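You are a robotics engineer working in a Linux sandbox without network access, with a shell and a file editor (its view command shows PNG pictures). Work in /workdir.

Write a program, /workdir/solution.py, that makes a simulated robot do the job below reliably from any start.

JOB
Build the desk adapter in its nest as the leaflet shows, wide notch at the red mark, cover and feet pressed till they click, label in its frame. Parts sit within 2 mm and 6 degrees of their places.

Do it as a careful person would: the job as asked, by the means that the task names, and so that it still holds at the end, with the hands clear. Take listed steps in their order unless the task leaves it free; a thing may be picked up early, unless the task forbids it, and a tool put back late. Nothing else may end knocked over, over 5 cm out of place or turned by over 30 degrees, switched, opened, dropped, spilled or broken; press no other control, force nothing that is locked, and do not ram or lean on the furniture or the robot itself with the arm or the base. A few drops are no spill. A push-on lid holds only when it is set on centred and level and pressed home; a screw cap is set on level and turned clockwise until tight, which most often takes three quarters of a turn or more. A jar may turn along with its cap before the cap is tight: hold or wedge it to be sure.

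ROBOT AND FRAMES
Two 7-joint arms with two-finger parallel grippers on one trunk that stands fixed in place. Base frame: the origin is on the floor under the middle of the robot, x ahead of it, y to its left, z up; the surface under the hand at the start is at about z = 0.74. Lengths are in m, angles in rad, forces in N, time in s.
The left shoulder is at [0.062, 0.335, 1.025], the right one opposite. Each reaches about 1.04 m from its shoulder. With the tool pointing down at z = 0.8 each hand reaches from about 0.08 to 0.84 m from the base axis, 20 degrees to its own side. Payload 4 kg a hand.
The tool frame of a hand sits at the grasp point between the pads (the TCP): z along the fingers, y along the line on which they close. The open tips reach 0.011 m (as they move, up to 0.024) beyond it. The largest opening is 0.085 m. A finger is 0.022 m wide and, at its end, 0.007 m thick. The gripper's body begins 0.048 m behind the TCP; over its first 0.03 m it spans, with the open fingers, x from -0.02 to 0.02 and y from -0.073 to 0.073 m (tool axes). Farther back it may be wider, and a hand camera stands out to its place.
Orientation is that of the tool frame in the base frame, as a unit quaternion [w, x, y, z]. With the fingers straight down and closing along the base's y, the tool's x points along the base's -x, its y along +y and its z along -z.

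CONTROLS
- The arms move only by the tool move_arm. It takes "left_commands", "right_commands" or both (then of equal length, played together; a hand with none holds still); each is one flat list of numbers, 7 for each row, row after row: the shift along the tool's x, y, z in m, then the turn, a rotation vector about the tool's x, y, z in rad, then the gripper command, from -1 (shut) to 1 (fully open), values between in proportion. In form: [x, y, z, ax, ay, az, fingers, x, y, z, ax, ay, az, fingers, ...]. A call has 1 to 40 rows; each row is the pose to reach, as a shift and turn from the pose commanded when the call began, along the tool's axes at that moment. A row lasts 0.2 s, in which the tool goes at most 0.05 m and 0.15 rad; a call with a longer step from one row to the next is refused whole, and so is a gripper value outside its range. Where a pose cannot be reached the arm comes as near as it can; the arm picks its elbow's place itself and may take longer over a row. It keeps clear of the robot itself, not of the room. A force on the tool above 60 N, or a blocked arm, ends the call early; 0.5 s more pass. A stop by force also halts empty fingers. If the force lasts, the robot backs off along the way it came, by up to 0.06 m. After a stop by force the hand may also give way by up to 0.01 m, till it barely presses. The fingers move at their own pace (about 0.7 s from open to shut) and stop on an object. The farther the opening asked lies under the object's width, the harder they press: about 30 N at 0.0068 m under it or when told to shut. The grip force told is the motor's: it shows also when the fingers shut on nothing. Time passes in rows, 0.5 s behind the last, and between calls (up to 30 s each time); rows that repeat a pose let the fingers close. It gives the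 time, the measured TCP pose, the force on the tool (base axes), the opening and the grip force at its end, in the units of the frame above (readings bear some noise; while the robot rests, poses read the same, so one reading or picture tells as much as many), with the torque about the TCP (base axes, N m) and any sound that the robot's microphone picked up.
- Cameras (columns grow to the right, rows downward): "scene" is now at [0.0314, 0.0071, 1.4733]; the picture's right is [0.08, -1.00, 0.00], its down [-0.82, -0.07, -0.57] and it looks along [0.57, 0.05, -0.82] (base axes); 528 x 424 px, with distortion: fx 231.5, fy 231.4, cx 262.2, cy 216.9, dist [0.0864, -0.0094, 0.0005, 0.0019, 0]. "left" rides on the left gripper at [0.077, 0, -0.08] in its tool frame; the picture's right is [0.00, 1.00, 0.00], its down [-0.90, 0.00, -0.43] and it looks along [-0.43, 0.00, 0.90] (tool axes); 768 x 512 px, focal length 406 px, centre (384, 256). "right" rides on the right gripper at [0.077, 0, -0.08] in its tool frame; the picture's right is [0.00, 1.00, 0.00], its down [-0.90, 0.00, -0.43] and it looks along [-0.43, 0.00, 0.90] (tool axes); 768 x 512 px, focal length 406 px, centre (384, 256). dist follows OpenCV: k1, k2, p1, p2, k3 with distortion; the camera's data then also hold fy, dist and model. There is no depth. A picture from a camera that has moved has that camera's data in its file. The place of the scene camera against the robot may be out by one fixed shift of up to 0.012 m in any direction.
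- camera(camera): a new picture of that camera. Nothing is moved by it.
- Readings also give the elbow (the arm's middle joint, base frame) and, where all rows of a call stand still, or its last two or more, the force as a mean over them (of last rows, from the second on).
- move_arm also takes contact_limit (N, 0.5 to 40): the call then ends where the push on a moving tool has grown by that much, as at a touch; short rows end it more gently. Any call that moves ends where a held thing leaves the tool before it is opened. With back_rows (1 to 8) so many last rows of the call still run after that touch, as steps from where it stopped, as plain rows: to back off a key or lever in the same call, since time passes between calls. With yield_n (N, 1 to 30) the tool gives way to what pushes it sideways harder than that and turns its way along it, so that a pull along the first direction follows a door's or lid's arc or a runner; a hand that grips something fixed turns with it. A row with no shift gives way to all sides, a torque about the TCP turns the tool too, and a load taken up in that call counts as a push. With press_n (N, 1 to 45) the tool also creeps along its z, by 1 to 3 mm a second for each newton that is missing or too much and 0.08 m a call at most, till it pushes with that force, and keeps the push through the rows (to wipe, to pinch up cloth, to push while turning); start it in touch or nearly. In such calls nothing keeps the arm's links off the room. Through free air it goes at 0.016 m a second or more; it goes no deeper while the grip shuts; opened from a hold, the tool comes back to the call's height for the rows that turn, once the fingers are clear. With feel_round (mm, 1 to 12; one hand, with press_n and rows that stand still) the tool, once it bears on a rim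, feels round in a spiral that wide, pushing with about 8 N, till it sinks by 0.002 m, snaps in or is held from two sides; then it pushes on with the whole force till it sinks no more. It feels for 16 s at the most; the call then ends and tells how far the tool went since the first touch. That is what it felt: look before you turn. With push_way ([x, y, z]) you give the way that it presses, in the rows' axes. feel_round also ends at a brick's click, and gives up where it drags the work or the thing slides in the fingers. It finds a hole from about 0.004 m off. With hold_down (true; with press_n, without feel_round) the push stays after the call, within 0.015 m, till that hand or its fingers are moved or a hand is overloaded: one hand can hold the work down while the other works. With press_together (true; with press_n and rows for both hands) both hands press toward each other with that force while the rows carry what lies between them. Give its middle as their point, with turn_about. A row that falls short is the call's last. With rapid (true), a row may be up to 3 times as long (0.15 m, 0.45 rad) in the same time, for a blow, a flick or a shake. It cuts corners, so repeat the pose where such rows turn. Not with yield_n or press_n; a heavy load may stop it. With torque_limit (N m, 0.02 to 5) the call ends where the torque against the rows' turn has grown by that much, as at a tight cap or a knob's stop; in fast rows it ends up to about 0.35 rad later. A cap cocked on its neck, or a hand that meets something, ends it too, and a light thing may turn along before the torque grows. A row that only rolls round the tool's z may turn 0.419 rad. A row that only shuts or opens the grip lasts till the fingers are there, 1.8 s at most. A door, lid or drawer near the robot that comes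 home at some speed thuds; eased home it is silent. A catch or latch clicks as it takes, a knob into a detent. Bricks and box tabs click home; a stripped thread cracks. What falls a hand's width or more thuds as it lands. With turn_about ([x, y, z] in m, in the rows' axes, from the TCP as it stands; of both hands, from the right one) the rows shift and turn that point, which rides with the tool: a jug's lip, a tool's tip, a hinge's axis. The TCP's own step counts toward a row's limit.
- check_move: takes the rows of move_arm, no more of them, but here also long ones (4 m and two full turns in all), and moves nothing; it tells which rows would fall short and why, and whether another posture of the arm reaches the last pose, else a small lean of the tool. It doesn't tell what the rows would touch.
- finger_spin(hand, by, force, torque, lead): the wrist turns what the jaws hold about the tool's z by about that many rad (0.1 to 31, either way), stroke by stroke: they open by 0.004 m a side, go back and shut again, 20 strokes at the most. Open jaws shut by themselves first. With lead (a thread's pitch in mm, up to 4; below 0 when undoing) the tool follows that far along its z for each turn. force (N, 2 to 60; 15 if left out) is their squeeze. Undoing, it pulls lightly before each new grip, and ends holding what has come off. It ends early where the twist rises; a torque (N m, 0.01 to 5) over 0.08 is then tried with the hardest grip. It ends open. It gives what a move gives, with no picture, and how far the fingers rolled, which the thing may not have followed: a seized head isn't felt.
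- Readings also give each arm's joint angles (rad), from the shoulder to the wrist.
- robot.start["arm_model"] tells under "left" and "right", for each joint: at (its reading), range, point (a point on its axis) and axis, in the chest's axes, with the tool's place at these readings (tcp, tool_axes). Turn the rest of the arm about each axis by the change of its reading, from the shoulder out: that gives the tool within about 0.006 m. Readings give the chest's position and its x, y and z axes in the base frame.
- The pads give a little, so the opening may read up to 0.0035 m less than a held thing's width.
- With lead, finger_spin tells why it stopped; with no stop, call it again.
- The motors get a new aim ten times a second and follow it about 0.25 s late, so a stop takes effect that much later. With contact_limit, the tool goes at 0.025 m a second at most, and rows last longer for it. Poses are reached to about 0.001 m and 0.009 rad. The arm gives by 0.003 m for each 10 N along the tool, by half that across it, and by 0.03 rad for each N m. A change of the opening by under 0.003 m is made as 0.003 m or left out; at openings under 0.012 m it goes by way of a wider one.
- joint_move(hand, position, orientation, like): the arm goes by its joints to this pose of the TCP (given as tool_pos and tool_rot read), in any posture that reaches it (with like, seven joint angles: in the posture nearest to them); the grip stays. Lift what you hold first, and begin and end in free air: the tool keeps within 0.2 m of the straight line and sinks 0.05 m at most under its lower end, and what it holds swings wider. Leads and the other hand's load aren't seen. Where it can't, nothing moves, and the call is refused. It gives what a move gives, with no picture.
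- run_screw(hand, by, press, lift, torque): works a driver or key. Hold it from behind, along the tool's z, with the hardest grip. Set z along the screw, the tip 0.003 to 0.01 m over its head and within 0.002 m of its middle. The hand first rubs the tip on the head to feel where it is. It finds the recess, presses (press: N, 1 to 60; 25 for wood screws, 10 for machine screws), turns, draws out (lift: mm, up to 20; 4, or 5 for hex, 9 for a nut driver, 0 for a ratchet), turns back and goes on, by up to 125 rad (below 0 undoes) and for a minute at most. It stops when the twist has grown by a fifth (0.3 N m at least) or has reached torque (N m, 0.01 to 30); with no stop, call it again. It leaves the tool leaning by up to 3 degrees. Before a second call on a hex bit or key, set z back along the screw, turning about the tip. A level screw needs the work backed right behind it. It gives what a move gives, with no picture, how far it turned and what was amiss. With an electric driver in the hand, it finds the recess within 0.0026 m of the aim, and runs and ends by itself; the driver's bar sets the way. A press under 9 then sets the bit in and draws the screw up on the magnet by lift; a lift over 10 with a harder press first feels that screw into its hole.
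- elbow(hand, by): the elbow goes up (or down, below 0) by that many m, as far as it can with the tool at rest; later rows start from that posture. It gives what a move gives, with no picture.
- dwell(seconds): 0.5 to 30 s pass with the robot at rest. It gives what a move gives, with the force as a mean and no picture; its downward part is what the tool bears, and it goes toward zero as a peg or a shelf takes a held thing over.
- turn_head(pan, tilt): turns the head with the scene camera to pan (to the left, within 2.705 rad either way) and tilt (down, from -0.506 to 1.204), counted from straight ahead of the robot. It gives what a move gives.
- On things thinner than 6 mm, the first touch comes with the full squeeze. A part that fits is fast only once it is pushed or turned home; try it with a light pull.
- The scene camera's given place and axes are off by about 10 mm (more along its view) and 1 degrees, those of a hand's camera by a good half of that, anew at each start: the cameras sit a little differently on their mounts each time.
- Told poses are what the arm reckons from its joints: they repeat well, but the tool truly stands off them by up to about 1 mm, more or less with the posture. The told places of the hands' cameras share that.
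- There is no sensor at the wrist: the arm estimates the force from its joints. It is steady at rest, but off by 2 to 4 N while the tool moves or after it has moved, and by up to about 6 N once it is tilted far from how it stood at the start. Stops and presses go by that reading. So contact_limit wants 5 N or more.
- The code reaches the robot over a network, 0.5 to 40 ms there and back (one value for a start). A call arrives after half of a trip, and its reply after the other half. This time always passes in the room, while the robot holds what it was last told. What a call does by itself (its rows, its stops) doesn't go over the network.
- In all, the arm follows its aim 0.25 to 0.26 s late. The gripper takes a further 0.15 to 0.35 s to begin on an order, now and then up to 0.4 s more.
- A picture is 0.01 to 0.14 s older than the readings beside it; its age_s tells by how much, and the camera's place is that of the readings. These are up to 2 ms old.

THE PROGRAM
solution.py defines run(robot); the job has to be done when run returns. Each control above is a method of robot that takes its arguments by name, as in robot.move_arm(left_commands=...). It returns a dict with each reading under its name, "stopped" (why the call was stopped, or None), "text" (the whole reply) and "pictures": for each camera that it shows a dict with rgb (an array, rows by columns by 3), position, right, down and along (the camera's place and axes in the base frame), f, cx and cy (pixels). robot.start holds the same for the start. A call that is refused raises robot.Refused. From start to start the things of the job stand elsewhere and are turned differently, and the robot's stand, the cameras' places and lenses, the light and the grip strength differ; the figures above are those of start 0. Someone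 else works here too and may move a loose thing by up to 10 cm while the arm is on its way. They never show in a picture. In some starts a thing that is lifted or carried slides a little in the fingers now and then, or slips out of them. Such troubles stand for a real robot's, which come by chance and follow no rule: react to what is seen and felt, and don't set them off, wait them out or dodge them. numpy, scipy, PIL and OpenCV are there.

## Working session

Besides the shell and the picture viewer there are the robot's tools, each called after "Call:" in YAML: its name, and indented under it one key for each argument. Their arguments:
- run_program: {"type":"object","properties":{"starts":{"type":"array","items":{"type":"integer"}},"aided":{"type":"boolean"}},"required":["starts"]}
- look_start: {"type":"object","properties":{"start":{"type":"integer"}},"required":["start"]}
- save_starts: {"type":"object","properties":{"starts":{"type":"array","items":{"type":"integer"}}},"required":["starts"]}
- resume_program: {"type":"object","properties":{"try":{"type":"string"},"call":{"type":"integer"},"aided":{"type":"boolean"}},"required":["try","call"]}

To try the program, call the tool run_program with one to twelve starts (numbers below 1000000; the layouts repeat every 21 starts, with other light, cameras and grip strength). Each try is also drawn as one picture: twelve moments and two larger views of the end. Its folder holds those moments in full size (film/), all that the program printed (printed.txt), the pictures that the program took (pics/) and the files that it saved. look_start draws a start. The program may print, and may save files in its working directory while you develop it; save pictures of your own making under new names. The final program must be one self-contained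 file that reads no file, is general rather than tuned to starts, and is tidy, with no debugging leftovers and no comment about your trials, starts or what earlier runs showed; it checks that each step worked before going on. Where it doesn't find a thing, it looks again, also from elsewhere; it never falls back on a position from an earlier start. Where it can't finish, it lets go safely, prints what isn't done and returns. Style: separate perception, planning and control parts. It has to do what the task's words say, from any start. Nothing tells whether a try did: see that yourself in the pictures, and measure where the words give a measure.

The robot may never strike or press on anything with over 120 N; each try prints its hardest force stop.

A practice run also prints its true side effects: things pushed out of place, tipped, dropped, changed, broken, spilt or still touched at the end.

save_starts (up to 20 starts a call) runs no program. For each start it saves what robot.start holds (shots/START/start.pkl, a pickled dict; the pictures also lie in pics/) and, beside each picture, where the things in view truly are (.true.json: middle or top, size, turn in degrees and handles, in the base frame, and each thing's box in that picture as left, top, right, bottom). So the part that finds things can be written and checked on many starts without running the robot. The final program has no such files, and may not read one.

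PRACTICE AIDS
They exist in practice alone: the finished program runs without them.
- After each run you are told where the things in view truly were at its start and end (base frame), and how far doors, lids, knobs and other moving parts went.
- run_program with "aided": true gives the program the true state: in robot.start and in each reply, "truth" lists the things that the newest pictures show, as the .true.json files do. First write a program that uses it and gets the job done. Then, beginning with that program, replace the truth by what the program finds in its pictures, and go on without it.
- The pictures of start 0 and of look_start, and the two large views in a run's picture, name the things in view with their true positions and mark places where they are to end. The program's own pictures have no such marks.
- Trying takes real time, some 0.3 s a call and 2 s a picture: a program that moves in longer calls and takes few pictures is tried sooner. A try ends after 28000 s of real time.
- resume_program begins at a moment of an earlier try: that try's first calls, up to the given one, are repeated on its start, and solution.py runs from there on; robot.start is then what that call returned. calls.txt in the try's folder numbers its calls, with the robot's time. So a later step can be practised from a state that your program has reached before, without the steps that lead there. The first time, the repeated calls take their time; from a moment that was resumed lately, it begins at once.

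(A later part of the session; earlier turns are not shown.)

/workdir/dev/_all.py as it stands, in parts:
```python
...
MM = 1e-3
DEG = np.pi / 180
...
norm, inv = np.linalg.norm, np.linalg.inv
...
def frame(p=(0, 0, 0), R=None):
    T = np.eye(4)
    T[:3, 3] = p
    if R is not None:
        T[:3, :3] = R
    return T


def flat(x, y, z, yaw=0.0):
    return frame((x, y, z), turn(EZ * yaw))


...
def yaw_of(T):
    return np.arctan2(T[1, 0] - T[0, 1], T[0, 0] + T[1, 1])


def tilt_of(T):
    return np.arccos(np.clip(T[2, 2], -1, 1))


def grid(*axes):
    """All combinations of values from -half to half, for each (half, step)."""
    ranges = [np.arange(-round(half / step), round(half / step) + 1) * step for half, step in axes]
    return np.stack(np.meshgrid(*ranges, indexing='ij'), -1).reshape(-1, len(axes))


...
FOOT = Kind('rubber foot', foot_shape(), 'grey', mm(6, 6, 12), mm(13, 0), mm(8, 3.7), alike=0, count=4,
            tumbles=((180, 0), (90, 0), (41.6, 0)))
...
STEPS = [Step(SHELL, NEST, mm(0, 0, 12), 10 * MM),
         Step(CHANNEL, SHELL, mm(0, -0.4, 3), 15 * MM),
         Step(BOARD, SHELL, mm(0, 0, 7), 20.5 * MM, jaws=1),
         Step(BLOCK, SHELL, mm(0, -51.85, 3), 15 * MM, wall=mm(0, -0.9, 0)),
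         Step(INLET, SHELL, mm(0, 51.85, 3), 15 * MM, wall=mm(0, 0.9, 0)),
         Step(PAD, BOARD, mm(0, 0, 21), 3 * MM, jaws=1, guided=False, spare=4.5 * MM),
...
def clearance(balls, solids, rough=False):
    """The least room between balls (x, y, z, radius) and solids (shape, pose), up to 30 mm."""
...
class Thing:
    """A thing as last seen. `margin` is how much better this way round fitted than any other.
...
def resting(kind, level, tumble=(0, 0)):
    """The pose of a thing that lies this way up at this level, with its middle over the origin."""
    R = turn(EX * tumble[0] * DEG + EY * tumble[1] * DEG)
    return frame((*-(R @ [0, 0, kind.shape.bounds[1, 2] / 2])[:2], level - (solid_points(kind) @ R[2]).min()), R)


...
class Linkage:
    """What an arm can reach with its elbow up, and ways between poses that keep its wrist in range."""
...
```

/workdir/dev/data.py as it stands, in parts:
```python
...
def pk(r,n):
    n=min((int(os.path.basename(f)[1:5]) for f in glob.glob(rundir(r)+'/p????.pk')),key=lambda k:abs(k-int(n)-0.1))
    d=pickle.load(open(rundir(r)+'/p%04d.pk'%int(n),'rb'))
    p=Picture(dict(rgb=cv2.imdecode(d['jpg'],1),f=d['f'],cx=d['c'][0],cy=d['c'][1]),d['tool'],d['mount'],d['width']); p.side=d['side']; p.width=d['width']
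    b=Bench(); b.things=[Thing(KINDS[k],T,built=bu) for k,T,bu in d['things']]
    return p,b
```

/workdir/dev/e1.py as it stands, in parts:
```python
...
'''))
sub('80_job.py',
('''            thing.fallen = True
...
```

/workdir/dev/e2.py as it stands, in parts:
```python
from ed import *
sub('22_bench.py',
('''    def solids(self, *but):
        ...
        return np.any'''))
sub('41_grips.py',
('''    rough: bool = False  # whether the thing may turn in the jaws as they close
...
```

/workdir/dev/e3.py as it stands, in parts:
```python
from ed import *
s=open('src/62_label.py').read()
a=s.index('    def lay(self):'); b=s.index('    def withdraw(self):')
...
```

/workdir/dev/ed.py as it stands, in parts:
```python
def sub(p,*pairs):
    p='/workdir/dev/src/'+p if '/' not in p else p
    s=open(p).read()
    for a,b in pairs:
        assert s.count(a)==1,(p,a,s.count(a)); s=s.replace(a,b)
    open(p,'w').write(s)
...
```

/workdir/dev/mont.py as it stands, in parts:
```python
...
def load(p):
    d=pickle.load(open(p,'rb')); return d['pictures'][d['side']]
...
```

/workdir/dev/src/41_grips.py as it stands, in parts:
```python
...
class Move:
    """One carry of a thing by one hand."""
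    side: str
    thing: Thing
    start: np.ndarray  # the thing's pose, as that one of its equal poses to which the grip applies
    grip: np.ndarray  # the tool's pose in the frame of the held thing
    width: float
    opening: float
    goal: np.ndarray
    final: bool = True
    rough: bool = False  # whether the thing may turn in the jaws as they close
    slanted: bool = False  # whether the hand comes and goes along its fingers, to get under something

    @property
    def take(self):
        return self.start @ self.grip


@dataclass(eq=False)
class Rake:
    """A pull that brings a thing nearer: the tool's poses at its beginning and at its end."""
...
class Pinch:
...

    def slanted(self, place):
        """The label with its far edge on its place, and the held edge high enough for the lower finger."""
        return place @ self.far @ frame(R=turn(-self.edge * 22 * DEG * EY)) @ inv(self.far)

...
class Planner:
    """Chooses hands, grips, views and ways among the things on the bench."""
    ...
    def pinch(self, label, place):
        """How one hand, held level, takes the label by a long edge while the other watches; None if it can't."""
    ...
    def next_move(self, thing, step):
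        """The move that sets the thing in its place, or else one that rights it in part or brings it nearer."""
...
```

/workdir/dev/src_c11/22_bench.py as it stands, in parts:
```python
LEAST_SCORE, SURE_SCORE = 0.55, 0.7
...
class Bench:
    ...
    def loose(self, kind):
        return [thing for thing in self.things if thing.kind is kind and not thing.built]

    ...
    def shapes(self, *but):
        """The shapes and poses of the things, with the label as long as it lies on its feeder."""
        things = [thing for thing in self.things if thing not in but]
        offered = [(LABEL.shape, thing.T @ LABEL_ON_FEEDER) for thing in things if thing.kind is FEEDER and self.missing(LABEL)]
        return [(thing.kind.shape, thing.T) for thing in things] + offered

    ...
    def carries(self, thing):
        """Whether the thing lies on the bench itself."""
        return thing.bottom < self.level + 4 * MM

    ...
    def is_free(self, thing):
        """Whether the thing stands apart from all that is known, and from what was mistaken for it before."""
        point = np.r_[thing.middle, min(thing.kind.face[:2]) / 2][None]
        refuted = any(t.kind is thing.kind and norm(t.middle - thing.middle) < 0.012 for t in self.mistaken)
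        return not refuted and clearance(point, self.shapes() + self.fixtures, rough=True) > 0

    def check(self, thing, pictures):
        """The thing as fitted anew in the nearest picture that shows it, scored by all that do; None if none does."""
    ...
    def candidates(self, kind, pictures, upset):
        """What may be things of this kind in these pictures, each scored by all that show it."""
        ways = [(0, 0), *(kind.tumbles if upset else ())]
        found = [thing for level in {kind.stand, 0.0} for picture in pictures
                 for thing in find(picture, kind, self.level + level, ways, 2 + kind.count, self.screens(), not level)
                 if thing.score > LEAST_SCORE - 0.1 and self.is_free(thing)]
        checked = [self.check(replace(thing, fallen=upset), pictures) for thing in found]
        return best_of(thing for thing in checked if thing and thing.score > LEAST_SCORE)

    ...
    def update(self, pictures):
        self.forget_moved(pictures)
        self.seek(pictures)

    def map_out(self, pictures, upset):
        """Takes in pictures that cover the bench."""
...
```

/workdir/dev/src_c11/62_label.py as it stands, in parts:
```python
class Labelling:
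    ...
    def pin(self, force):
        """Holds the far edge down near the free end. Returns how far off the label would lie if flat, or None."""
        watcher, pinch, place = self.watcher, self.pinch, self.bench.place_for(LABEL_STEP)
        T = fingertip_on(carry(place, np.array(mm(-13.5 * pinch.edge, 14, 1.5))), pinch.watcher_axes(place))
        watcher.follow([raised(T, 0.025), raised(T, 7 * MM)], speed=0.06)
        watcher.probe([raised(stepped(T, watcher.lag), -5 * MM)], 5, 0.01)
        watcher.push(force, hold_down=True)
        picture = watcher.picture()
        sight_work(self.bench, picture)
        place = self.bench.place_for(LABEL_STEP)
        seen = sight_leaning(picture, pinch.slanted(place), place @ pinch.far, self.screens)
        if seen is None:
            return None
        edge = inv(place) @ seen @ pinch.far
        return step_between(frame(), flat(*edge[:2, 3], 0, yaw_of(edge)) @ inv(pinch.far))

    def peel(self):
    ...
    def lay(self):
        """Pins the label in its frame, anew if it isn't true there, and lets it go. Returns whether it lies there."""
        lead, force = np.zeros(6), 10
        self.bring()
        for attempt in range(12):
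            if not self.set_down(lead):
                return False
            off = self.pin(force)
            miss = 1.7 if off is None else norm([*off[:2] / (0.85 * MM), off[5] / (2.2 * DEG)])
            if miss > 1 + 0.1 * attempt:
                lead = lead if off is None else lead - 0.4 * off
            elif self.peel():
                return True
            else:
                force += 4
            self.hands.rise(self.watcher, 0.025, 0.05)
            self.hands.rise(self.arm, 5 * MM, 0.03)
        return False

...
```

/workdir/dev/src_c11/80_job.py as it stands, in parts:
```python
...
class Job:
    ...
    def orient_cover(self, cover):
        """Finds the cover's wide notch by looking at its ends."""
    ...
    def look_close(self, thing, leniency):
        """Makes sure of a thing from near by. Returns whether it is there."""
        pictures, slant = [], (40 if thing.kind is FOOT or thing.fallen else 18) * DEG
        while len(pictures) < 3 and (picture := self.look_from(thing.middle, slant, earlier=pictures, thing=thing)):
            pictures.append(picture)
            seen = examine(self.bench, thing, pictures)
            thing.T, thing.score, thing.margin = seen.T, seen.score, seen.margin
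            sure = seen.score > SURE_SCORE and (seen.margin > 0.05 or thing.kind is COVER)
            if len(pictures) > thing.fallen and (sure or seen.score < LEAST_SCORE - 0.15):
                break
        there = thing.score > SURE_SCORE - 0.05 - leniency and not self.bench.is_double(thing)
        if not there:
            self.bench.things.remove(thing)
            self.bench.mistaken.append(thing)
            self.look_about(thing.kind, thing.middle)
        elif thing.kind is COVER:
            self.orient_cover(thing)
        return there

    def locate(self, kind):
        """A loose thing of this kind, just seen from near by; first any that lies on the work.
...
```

View /workdir/dev/v.png

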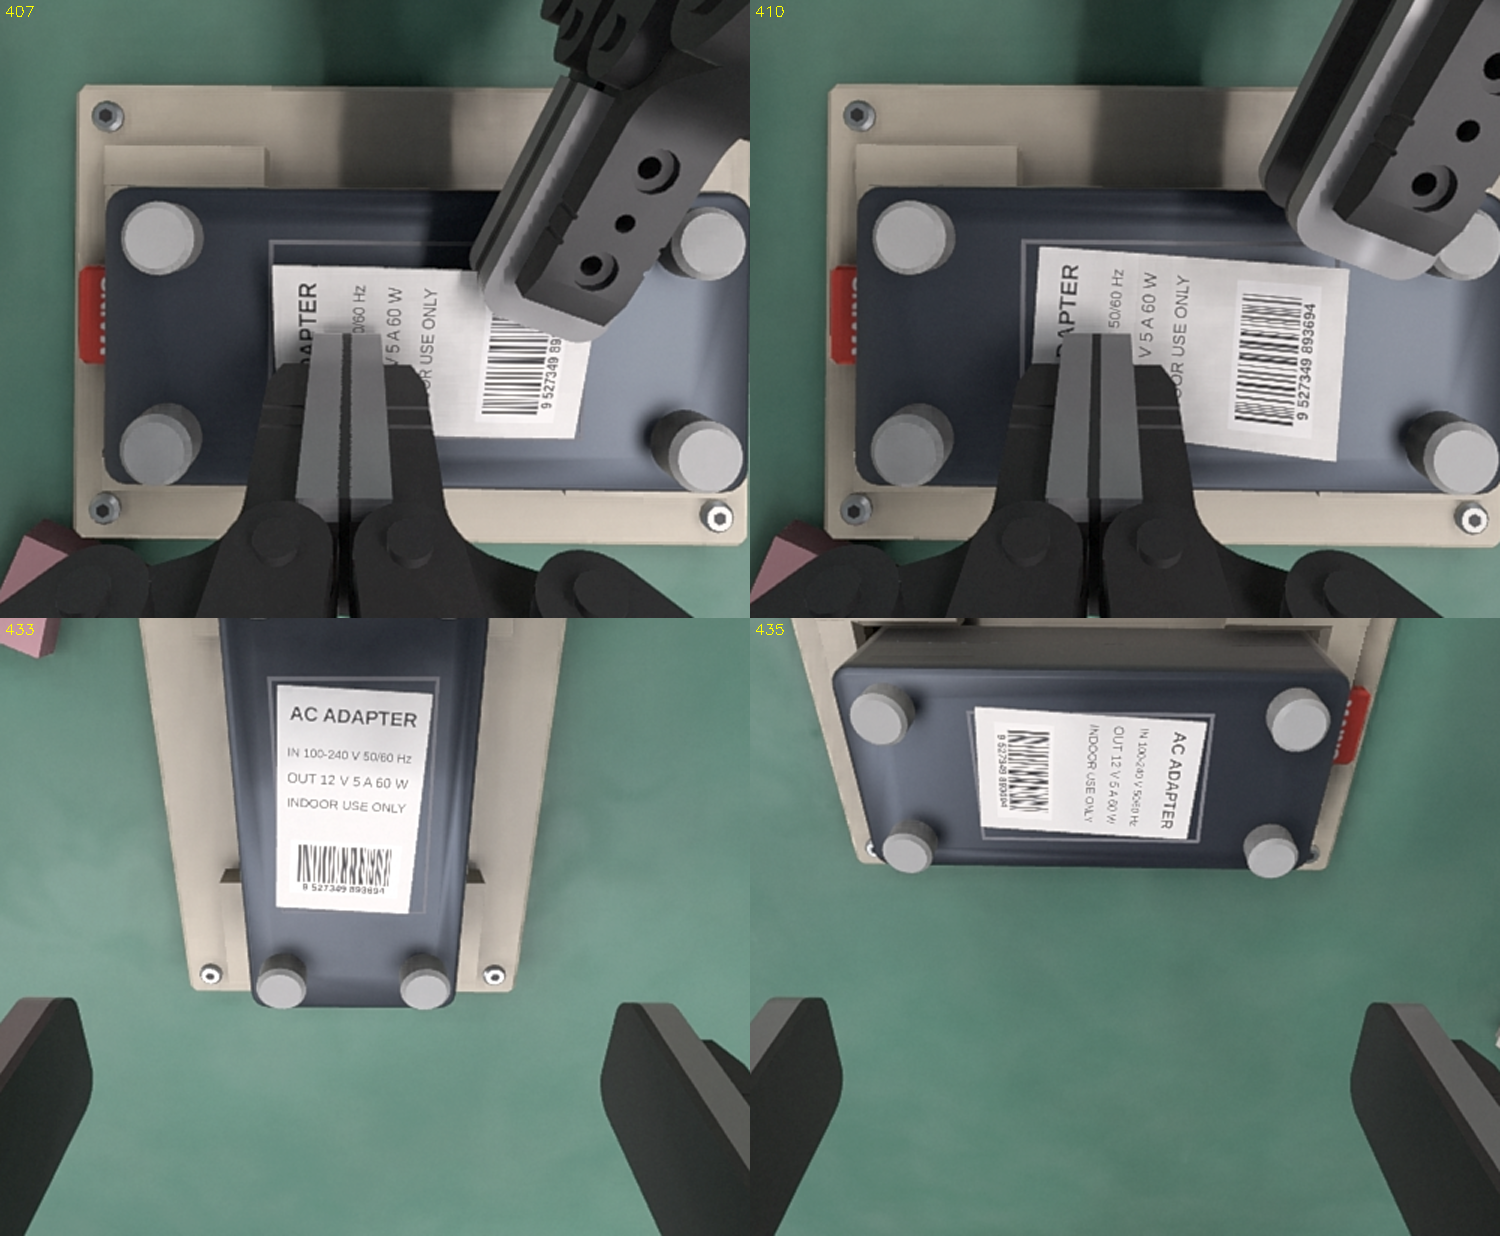

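```bash
cd /workdir/dev; python - <<'EOF'
from ed import *
sub('41_grips.py',("""    def slanted(self, place):
""","""    @property
    def settling(self):
        \"\"\"The step by which the pinned label swivels as its held end falls flat.\"\"\"
        return np.r_[np.zeros(5), -1.2 * DEG * self.edge]

    def slanted(self, place):
"""))
sub('62_label.py',("Returns how far off the label would lie if flat, or None.","Returns how far off the label would lie if let go, or None."),
("@ inv(pinch.far))\n","@ inv(pinch.far)) + pinch.settling\n"),
("lead, force = np.zeros(6), 10","lead, force = -self.pinch.settling, 10"))
sub('22_bench.py',("""        return not refuted and clearance(point, self.shapes() + self.fixtures, rough=True) > 0
""","""        rolled = thing.fallen and thing.score > SURE_SCORE  # it may lie right against a fixture
        return not refuted and clearance(point, self.shapes() + ([] if rolled else self.fixtures), rough=True) > 0

    def make_room(self, thing):
        \"\"\"Takes in that the fixtures, which are known only roughly, end short of a thing that lies on the bench.\"\"\"
        points = np.c_[thing.points, np.zeros(len(thing.points))]
        shifts = sorted(grid((0.016, 0.002), (0.016, 0.002), (0, 1)), key=norm)
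        for k, (shape, T) in enumerate(self.fixtures):
            poses = (frame(shift) @ T for shift in shifts)
            self.fixtures[k] = shape, next((pose for pose in poses if clearance(points, [(shape, pose)]) > 2 * MM), T)
"""),
("""                 if thing.score > LEAST_SCORE - 0.1 and self.is_free(thing)]
        checked = [self.check(replace(thing, fallen=upset), pictures) for thing in found]
""","""                 if thing.score > LEAST_SCORE - 0.1 and self.is_free(replace(thing, fallen=upset))]
        checked = [self.check(replace(thing, fallen=upset), pictures) for thing in found]
"""))
sub('80_job.py',("""            self.orient_cover(thing)
        return there""","""            self.orient_cover(thing)
        elif thing.fallen and self.bench.carries(thing):
            self.bench.make_room(thing)
        return there"""))
EOF
cat > t38.py <<'EOF'
from data import *
np.set_printoptions(precision=2,suppress=True,linewidth=150)
s=pickle.load(open('/workdir/shots/171/start.pkl','rb'))
d=pickle.load(open('/workdir/runs/061_start200/snap11.pk','rb')); s.update(d['start'])
th=lambda t:'%s y%.0f t%.0f s%.2f'%(t.middle*1e3,yaw_of(t.T)/DEG,tilt_of(t.T)/DEG,t.score)
for ns in ((285,287,289,291,294,296),(303,305,307,310,312)):
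    ps=[pk('61.200',n)[0] for n in ns]; b=pk('61.200',303)[1]; b.things=[x for x in b.things if x.kind is not FOOT or x.built]
    b.map_out(ps,[st.kind for st in STEPS]); print([th(t) for t in b.loose(FOOT)])
fix=list(b.fixtures); t0=b.loose(FOOT)[0]
cases=[t0.T]+[flat(.79-gap+.02*(y-.15),y,0,yaw)@resting(FOOT,.74,tb) for y,gap,yaw,tb in ((.05,.006,np.pi/2,(90,0)),(.1,.006,0,(90,0)),(0,.005,1,(41.6,0)),(0.02,.005,-2,(41.6,0)))]
for T in cases:
    t=Thing(FOOT,T,fallen=True); b.things=[x for x in b.things if x.kind is not FOOT or x.built]+[t]; b.fixtures=list(fix); b.make_room(t)
    print(th(t),[(T[:2,3]-U[:2,3])*1e3 for (_,T),(_,U) in zip(b.fixtures,fix)][:2])
    pl=Planner(b,{k:Linkage(s,k) for k in('left','right')}); t1=time.time(); m=pl.next_move(t,STEPS[-1]); print('  ',m and (type(m).__name__,m.side,getattr(m,'rough',0),getattr(m,'slanted',0),(m.take if isinstance(m,Move) else m.begin)[:3,2]),time.time()-t1)
EOF
python t38.py
```

```text
[]
['[825.08 -66.03 746.43] y35 t90 s0.81']
[825.08 -66.03 746.43] y35 t90 s1.00 [array([0., 0.]), array([ 0., 10.])]
   None 10.783859014511108
[782.    50.   746.47] y90 t90 s1.00 [array([4., 0.]), array([0., 0.])]
   ('Move', 'right', False, False, array([ 0.5 , -0.  , -0.87])) 7.188446760177612
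[783.   100.   746.47] y0 t90 s1.00 [array([4., 0.]), array([0., 0.])]
   ('Move', 'left', True, False, array([ 0.37,  0.  , -0.93])) 9.447365999221802
[782.     0.   745.87] y57 t42 s1.00 [array([6., 0.]), array([2., 0.])]
   ('Move', 'right', True, False, array([ 0.37, -0.  , -0.93])) 6.901136875152588
[782.4   20.   745.87] y-115 t42 s1.00 [array([4., 0.]), array([2., 0.])]
   ('Move', 'left', True, False, array([ 0.37,  0.  , -0.93])) 7.7009241580963135
```

```bash
cd /workdir/dev; ls; wc -l src/*
```

```text
__pycache__
_all.py
ba0.py
base.py
build.py
cal.py
cfg.py
col.py
data.py
drop.py
e1.py
e2.py
e3.py
e4.py
e5.py
e6.py
e7.py
e8.py
e9.py
ed.py
hooks.py
lay.py
layouts.pk
lg.sh
lib.py
m1.py
m_fing.py
m_fit.py
m_nest.py
m_parts.py
maps.py
mo.py
mont.py
nest_left.pk
nest_right.pk
o.py
ov.py
pfit.py
pm.py
queue.txt
rect.py
results.txt
scenes.png
show.py
src
src_c10
src_c11
src_c6
src_c7
src_c8
src_c9
st1.py
st2.py
st3.py
st4.py
t1.py
t10.py
t11.py
t12.py
t13.py
t14.py
t15.py
t16.py
t17.py
t18.py
t19.py
t2.py
t20.py
t21.py
t22.py
t23.py
t24.py
t25.py
t26.py
t3.py
t30.py
t31.py
t32.py
t33.py
t34.py
t35.py
t36.py
t37.py
t38.py
t39.py
t4.py
t5.py
t6.py
t7.py
t8.py
t9.py
t_bench.py
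t_find.py
t_plan.py
tab.py
tab.txt
tail.py
v.png
v1.png
v2.png
v3.png
vis.py
x0.pk
x1.py
x_cmd.py
x_inv.py
x_l6.py
x_l7.py
x_l8.py
x_label1.py
x_label2.py
x_label3.py
x_label4.py
x_label5.py
   112 src/00_geometry.py
   122 src/10_shape.py
   220 src/11_models.py
    84 src/12_kinds.py
    39 src/13_room.py
   204 src/20_vision.py
   167 src/21_find.py
   183 src/22_bench.py
   193 src/23_close.py
    77 src/40_linkage.py
   357 src/41_grips.py
   162 src/60_arm.py
   226 src/61_hands.py
   131 src/62_label.py
   232 src/80_job.py
  2509 total
```

```bash
cd /workdir/dev; cp -r src src_c12; cat src/00_geometry.py src/10_shape.py src/12_kinds.py src/13_room.py
```

```text
"""Builds the desk adapter in its nest.

Geometry and Models hold the arithmetic and the shapes of the things. Perception finds the things
in the pictures of the hand cameras, Planning chooses hands, grips and ways, Control moves the arms,
and Job goes through the leaflet, checking each step before the next.

Poses are 4x4 matrices in the base frame. Each part's own origin is the middle of its underside,
and its own y points to the red mark once it is in its place.
"""
import itertools
import re
from contextlib import suppress
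from dataclasses import dataclass, replace
from functools import cached_property, lru_cache

import cv2
import numpy as np
from scipy.spatial.transform import Rotation

# ======================================================================================== Geometry

MM = 1e-3
DEG = np.pi / 180
EX, EY, EZ = np.eye(3)
QUADRANTS = ((1, 1), (-1, 1), (-1, -1), (1, -1))
norm, inv = np.linalg.norm, np.linalg.inv


def turn(vector):
    """Rotation matrix of a rotation vector."""
    return cv2.Rodrigues(np.asarray(vector, float))[0]


def turn_of(R):
    return Rotation.from_matrix(R).as_rotvec()


def swing(a, b):
    """The shortest turn from the direction a to the direction b, as a rotation vector."""
    axis = np.cross(a, b)
    return unit(axis) * np.arctan2(norm(axis), a @ b)


def frame(p=(0, 0, 0), R=None):
    T = np.eye(4)
    T[:3, 3] = p
    if R is not None:
        T[:3, :3] = R
    return T


def flat(x, y, z, yaw=0.0):
    return frame((x, y, z), turn(EZ * yaw))


def carry(T, points):
    return np.asarray(points) @ T[:3, :3].T + T[:3, 3]


def raised(T, height):
    return frame(EZ * height) @ T


def backed(T, distance):
    """The tool pose drawn back along the fingers."""
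    return T @ frame(-EZ * distance)


def step_between(A, B):
    """Shift and rotation vector that lead from A to B, in the axes of A."""
    D = inv(A) @ B
    return np.r_[D[:3, 3], turn_of(D[:3, :3])]


def stepped(A, step):
    return A @ frame(step[:3], turn(step[3:]))


def gap_between(A, B):
    step = step_between(A, B)
    return norm(step[:3]), norm(step[3:])


def blend(A, B, share):
    return stepped(A, step_between(A, B) * share)


def unit(v):
    return v / (norm(v, axis=-1, keepdims=True) + 1e-12)


def wrap(angle, period=2 * np.pi):
    return (angle + period / 2) % period - period / 2


def yaw_of(T):
    return np.arctan2(T[1, 0] - T[0, 1], T[0, 0] + T[1, 1])


def tilt_of(T):
    return np.arccos(np.clip(T[2, 2], -1, 1))


def grid(*axes):
    """All combinations of values from -half to half, for each (half, step)."""
    ranges = [np.arange(-round(half / step), round(half / step) + 1) * step for half, step in axes]
    return np.stack(np.meshgrid(*ranges, indexing='ij'), -1).reshape(-1, len(axes))


def hand_axes(heading, lean=0.0):
    """Fingers down, the camera on the side of `heading`, the fingers leant toward that side."""
    return turn(EZ * heading) @ np.diag([1.0, -1.0, -1.0]) @ turn(EY * lean)
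# ========================================================================================== Models


def crosses(points, eye, boxes, grow):
    """Which of the lines from the points to the eye cross a box, once the boxes have grown by so much."""
    near, far = 0.0, 1.0
    for k in range(3):
        way = eye[k] - points[:, k, None]
        way = 1.0 / np.where(abs(way) < 1e-9, 1e-9, way)
        a, b = ((boxes[:, end, k] + margin - points[:, k, None]) * way for end, margin in enumerate((-grow, grow)))
        near, far = np.maximum(near, np.minimum(a, b)), np.minimum(far, np.maximum(a, b))
    return (far > near).any(1)


class Shape:
    """Sampled edges of a thing, boxes that fill it and spots of its colours. Built in mm, kept in m."""

    def __init__(self, spacing=1.5):
        self.spacing = spacing
        self.rows, self.blocks, self.dabs = [], [], []

    def count(self, length):
        return max(1, int(round(length / self.spacing)))

    def line(self, a, b, radius=0.0, out=EZ, span=0.0, tag=0):
        """An edge; with a radius, the outline of a round bar, seen within `span` degrees of `out`."""
        a, b = np.array(a, float), np.array(b, float)
        n = self.count(norm(b - a))
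        limit = np.cos(np.radians(span)) if radius else -2.0
        for s in (np.arange(n) + 0.5) / n:
            self.rows.append([*(a + s * (b - a)), *unit(b - a), radius, *unit(np.array(out, float)), limit, tag])

    def path(self, points, closed=False, **kw):
        points = list(points)
        for a, b in zip(points, points[1:] + points[:closed]):
            self.line(a, b, **kw)

    def outline(self, hx, hy, z, cut=0.0, y=0.0, **kw):
        """A level rectangle without its corners."""
        for s in (-1, 1):
            self.line((s * hx, y - hy + cut, z), (s * hx, y + hy - cut, z), **kw)
            self.line((cut - hx, y + s * hy, z), (hx - cut, y + s * hy, z), **kw)

    def ring(self, centre, radius, axis=2, tag=0):
        u, v = np.eye(3)[(axis + 1) % 3], np.eye(3)[(axis + 2) % 3]
        n = max(12, self.count(2 * np.pi * radius))
        for a in np.arange(n) * 2 * np.pi / n:
            point = np.array(centre) + radius * (u * np.cos(a) + v * np.sin(a))
            self.rows.append([*point, *(v * np.cos(a) - u * np.sin(a)), 0, *EZ, -2, tag])

    def rod(self, a, b, radius, **kw):
        """The two outlines of a cylinder, and its filling."""
        a, b = np.array(a, float), np.array(b, float)
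        for sign in (1, -1):
            self.line(a, b, radius=sign * radius, span=180, **kw)
        axis = int(np.argmax(abs(b - a)))
        for wide in (0.38, 0.7, 0.92):
            half = np.roll([0, wide, np.sqrt(1 - wide ** 2)], axis) * radius
            self.block(a - half, b + half)

    def block(self, a, b):
        self.blocks.append([np.minimum(a, b), np.maximum(a, b)])

    def box(self, hx, hy, z0, z1, y=0.0, cut=0.5):
        self.block((-hx, y - hy, z0), (hx, y + hy, z1))
        self.outline(hx, hy, z1, cut, y)
        self.outline(hx, hy, z0, cut, y)
        for sx, sy in QUADRANTS:
            self.line((sx * hx, y + sy * hy, z0 + cut), (sx * hx, y + sy * hy, z1 - cut))

    def slab(self, hx, hy, z0, z1, fillet):
        """A box with rounded upper edges."""
        self.block((-hx, -hy, z0), (hx, hy, z1 - fillet))
        self.block((fillet - hx, fillet - hy, z0), (hx - fillet, hy - fillet, z1))
        self.outline(hx, hy, z0 + 0.3, 4)
        for k in (-1, 1):
            x, y, z = k * (hx - fillet), k * (hy - fillet), z1 - fillet
            self.line((x, 4 - hy, z), (x, hy - 4, z), fillet, (k, 0, 1), 45)
            self.line((4 - hx, y, z), (hx - 4, y, z), fillet, (0, k, 1), 45)

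    def paint(self, tint, a, b, count=3, normal=(0, 0, 0)):
        """Spots of this tint on the face from corner a to b; with a normal, they count only while it points up."""
        shares = (np.arange(count) + 0.5) / count
        for point in itertools.product(*([p] if p == q else p + (q - p) * shares for p, q in zip(a, b))):
            self.dabs.append((point, normal, tint))

    def paint_box(self, tint, hx, hy, height):
        for k, z in ((-1, 0), (1, height)):
            self.paint(tint, (k * hx, -hy, 0), (k * hx, hy, height), 4, k * EX)
            self.paint(tint, (-hx, k * hy, 0), (hx, k * hy, height), 4, k * EY)
            self.paint(tint, (-hx, -hy, z), (hx, hy, z), 4, k * EZ)

    def done(self):
        spots, self.normals, self.tints = (np.array([dab[k] for dab in self.dabs]) for k in range(3))
        self.spots = spots * MM
        rows = np.array(self.rows)
        self.point, self.tangent, self.radius = rows[:, :3] * MM, rows[:, 3:6], rows[:, 6] * MM
        self.out, self.limit, self.tag = rows[:, 7:10], rows[:, 10], rows[:, 11].astype(int)
        self.boxes = np.array(self.blocks, float).reshape(-1, 2, 3) * MM
        self.bounds = np.array([self.boxes[:, 0].min(0), self.boxes[:, 1].max(0)])
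        self.corners = np.array(list(itertools.product(*self.bounds.T)))
        return self

    def hides(self, points, eye, grow=-0.12 * MM):
        """Which points are hidden from the eye, both in the shape's own frame."""
        hidden = crosses(points, eye, self.bounds[None], grow)
        if hidden.any() and len(self.boxes) > 1:
            hidden[hidden] = crosses(points[hidden], eye, self.boxes, grow)
        return hidden

    def shown_spots(self, T, eye):
        """Which colour spots count for this eye while the shape stands at T."""
        lit = (self.normals @ T[2, :3] > 0.5) | ~self.normals.any(1)
        return lit & ~self.hides(self.spots, carry(inv(T), eye), -0.2 * MM)

    def seen_from(self, eye):
        """The edge points for this eye, and which of them the shape itself leaves in sight."""
        side = unit(np.cross(self.tangent, eye - self.point))
        facing = (side * self.out).sum(1)
        side *= np.where(self.limit > -1, np.sign(facing), 1.0)[:, None]
        points = self.point + side * self.radius[:, None]
        return points, (abs(facing) >= self.limit) & ~self.hides(points, eye)
@dataclass(eq=False)
class Kind:
    """A kind of thing: how it looks, how it may lie and how it is held. Lengths are in m."""
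    name: str
    shape: Shape
    tint: str
    face: tuple  # half sizes and height of the face that shows the tint from above
    widths: tuple = ()  # across the jaws when they close along its x and along its y; 0 where they can't
    hold: tuple = ()  # height at which it is held, and the lowest that the fingers may go when it is set in
    alike: int = 1  # in how many turns about its own z it is the same; 0 if it is round
    count: int = 1
    stand: float = 0.0  # height over the bench at which it is offered
    tumbles: tuple = ()  # other ways in which it can lie, as turns about its own x and y in degrees


def mm(*values):
    return tuple(value * MM for value in values)


ON_ANY_SIDE = ((90, 0), (-90, 0), (0, 90), (0, -90), (180, 0))
NEST = Kind('nest', nest_shape(), 'beige', mm(58, 86, 12))
FEEDER = Kind('label feeder', feeder_shape(), 'slate', mm(60, 55, 75))
SHELL = Kind('lower shell', shell_shape(), 'dark', mm(29, 62, 12), mm(58, 0), mm(11, 3))
CHANNEL = Kind('shield channel', channel_shape(), 'amber', mm(24, 38, 4), mm(51, 0), mm(21, 16), alike=2)
BOARD = Kind('circuit board', board_shape(), 'yellow', mm(17, 15, 21), mm(34.2, 30.8), mm(13, 7))
BLOCK = Kind('output block', plug_shape('orange', 8, 5.6, -1), 'orange', mm(8, 6.7, 24), mm(16, 16.3), mm(20, 15.8),
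             tumbles=ON_ANY_SIDE)
INLET = Kind('inlet', plug_shape('grey', 11.92, 9.74, 1, (-4.36, 4.36)), 'grey', mm(12, 6.7, 24), mm(24, 16.3),
             mm(20, 15.8), tumbles=ON_ANY_SIDE)
PAD = Kind('thermal pad', pad_shape(), 'blue', mm(12, 12, 3), mm(0, 24), mm(1.5, -3.5), alike=4, stand=0.018)
CAN = Kind('shield can', box_shape('copper', 19.35, 17.35, 24), 'copper', mm(19.5, 17.5, 24), mm(39, 35), mm(17, 10), alike=2,
           tumbles=((90, 0), (0, 90)))
COVER = Kind('cover', cover_shape(), 'dark', mm(29, 62, 20), mm(58, 0), mm(12, 4))
FOOT = Kind('rubber foot', foot_shape(), 'grey', mm(6, 6, 12), mm(13, 0), mm(8, 3.7), alike=0, count=4,
            tumbles=((180, 0), (90, 0), (41.6, 0)))
LABEL = Kind('label', label_shape(), 'white', mm(17, 28, 0.9), alike=2)


@dataclass(eq=False)
class Step:
    """One step of the leaflet: a part, the thing that takes it, and its place on that thing."""
    kind: Kind
    base: Kind
    place: tuple
    entry: float  # height over its place from which it may touch something
    jaws: int = 0  # its own axis along which the jaws must close to find room
    snap: float = 0.0  # height over its place at which it rests until it is pressed
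    press: float = 0.0  # force that makes it click
    wall: tuple = (0, 0, 0)  # a small shift toward the wall along which it is slid down
    guided: bool = True  # whether it goes down only where it belongs
    spare: float = 2.2 * MM  # how far over where it rests it may be let go


STEPS = [Step(SHELL, NEST, mm(0, 0, 12), 10 * MM),
         Step(CHANNEL, SHELL, mm(0, -0.4, 3), 15 * MM),
         Step(BOARD, SHELL, mm(0, 0, 7), 20.5 * MM, jaws=1),
         Step(BLOCK, SHELL, mm(0, -51.85, 3), 15 * MM, wall=mm(0, -0.9, 0)),
         Step(INLET, SHELL, mm(0, 51.85, 3), 15 * MM, wall=mm(0, 0.9, 0)),
         Step(PAD, BOARD, mm(0, 0, 21), 3 * MM, jaws=1, guided=False, spare=4.5 * MM),
         Step(CAN, BOARD, mm(0, 0, 1.6), 22.5 * MM, jaws=1),
         Step(COVER, SHELL, mm(0, -0.2, 18), 15 * MM, snap=1.5 * MM, press=30),
         *(Step(FOOT, COVER, mm(19.14 * sx, 49.33 * sy, 17), 3 * MM, snap=1.5 * MM, press=25) for sx, sy in QUADRANTS)]
LABEL_STEP = Step(LABEL, COVER, mm(0, 0, 20), 0)
STEP_OF = {step.kind: step for step in (*STEPS, LABEL_STEP)}
LABEL_ON_FEEDER = frame(mm(0, -59, 75))

# Ranges of lightness, redness and blueness, as logarithms against the green mat's, with grey at zero.
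TINTS = {
    'mat': ((-1.2, 0.5), (-0.55, -0.17), (-0.3, -0.03)),
    'black': ((-3.0, -0.6), (-0.3, 0.5), (-0.35, 0.2)),
    'dark': ((-3.0, -0.15), (-0.15, 0.08), (-0.03, 0.22)),
    'slate': ((-0.8, 0.1), (-0.1, 0.02), (0.02, 0.14)),
    'grey': ((-0.25, 0.65), (-0.07, 0.05), (-0.04, 0.08)),
    'white': ((0.2, 1.2), (-0.12, 0.1), (-0.12, 0.08)),
    'beige': ((0.05, 0.9), (-0.03, 0.12), (-0.2, -0.06)),
    'red': ((-1.2, 0.7), (0.17, 1.6), (-0.2, 0.2)),
    'brown': ((-1.5, 0.2), (0.1, 0.8), (-0.5, 0.0)),
    'pink': ((-0.5, 0.4), (0.22, 0.38), (0.0, 0.14)),
    'blue': ((-0.2, 0.7), (-0.6, -0.25), (0.1, 0.4)),
    'yellow': ((0.15, 1.0), (-0.08, 0.12), (-1.6, -0.45)),
    'amber': ((-0.7, 0.5), (0.2, 0.45), (-1.7, -0.6)),
    'orange': ((-0.8, 0.5), (0.48, 0.85), (-1.4, -0.4)),
    'copper': ((-1.1, 0.8), (0.17, 0.53), (-0.62, -0.24)),
}
def clearance(balls, solids, rough=False):
    """The least room between balls (x, y, z, radius) and solids (shape, pose), up to 30 mm."""
    least = 30 * MM
    for shape, T in solids:
        local = (balls[:, :3] - T[:3, 3]) @ T[:3, :3]
        room = norm(local - np.clip(local, *shape.bounds), axis=1) - balls[:, 3]
        near = room < least
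        if near.any() and len(shape.boxes) > 1 and not rough:
            local = local[near, None]
            room = norm(local - np.clip(local, shape.boxes[:, 0], shape.boxes[:, 1]), axis=2) - balls[near, 3:]
        least = min(least, room.min())
    return least


def balls_at(T, balls):
    return np.c_[carry(T, balls[:, :3]), balls[:, 3]]


@lru_cache(64)
def hand_balls(width):
    """Balls along the outline of the hand at this opening, in the tool frame."""
    w, end = width / MM / 2, tip_beyond(width) / MM + 1
    pad = [(11, end - 37), (11, end - 5.1), (9.5, end - 1.5), (5.8, end), (0, end)]
    chains = [([(x, w + depth, z) for x, z in pad], 0, 3) for depth in (0.2, 3.4, 6.8)]
    chains += [([(0, w + 11, end - 16), (5, w + 11, end - 16), (5, w + 11, end - 37)], 3, 5),
               ([(8, w + 11, end - 40), (8, w + 26, end - 59), (8, 57 + w / 7, -70 - w / 2)], 9, 8),
               ([(14, w + 7, end - 52), (14, 13, -84)], 9, 8)]
    balls = [(sx * x, sy * y, z, radius) for path, radius, spacing in chains for a, b in zip(path, path[1:])
             for x, y, z in np.linspace(a, b, int(norm(np.subtract(a, b)) / spacing) + 2) for sx, sy in QUADRANTS]
    balls += [(77, y, -92, 30) for y in (-12, 12)] + [(50, 0, z, 45) for z in (-150, -200)]
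    balls += [(0, 0, z, 50) for z in range(-120, -340, -30)]
    return np.unique(np.round(balls, 3), axis=0) * MM


@lru_cache(16)
def shape_balls(shape):
    """Points all through the box that holds a shape."""
    axes = [np.linspace(low, high, int((high - low) / (10 * MM)) + 2) for low, high in shape.bounds.T]
    return np.array(list(itertools.product(*axes, [0.0])))
```

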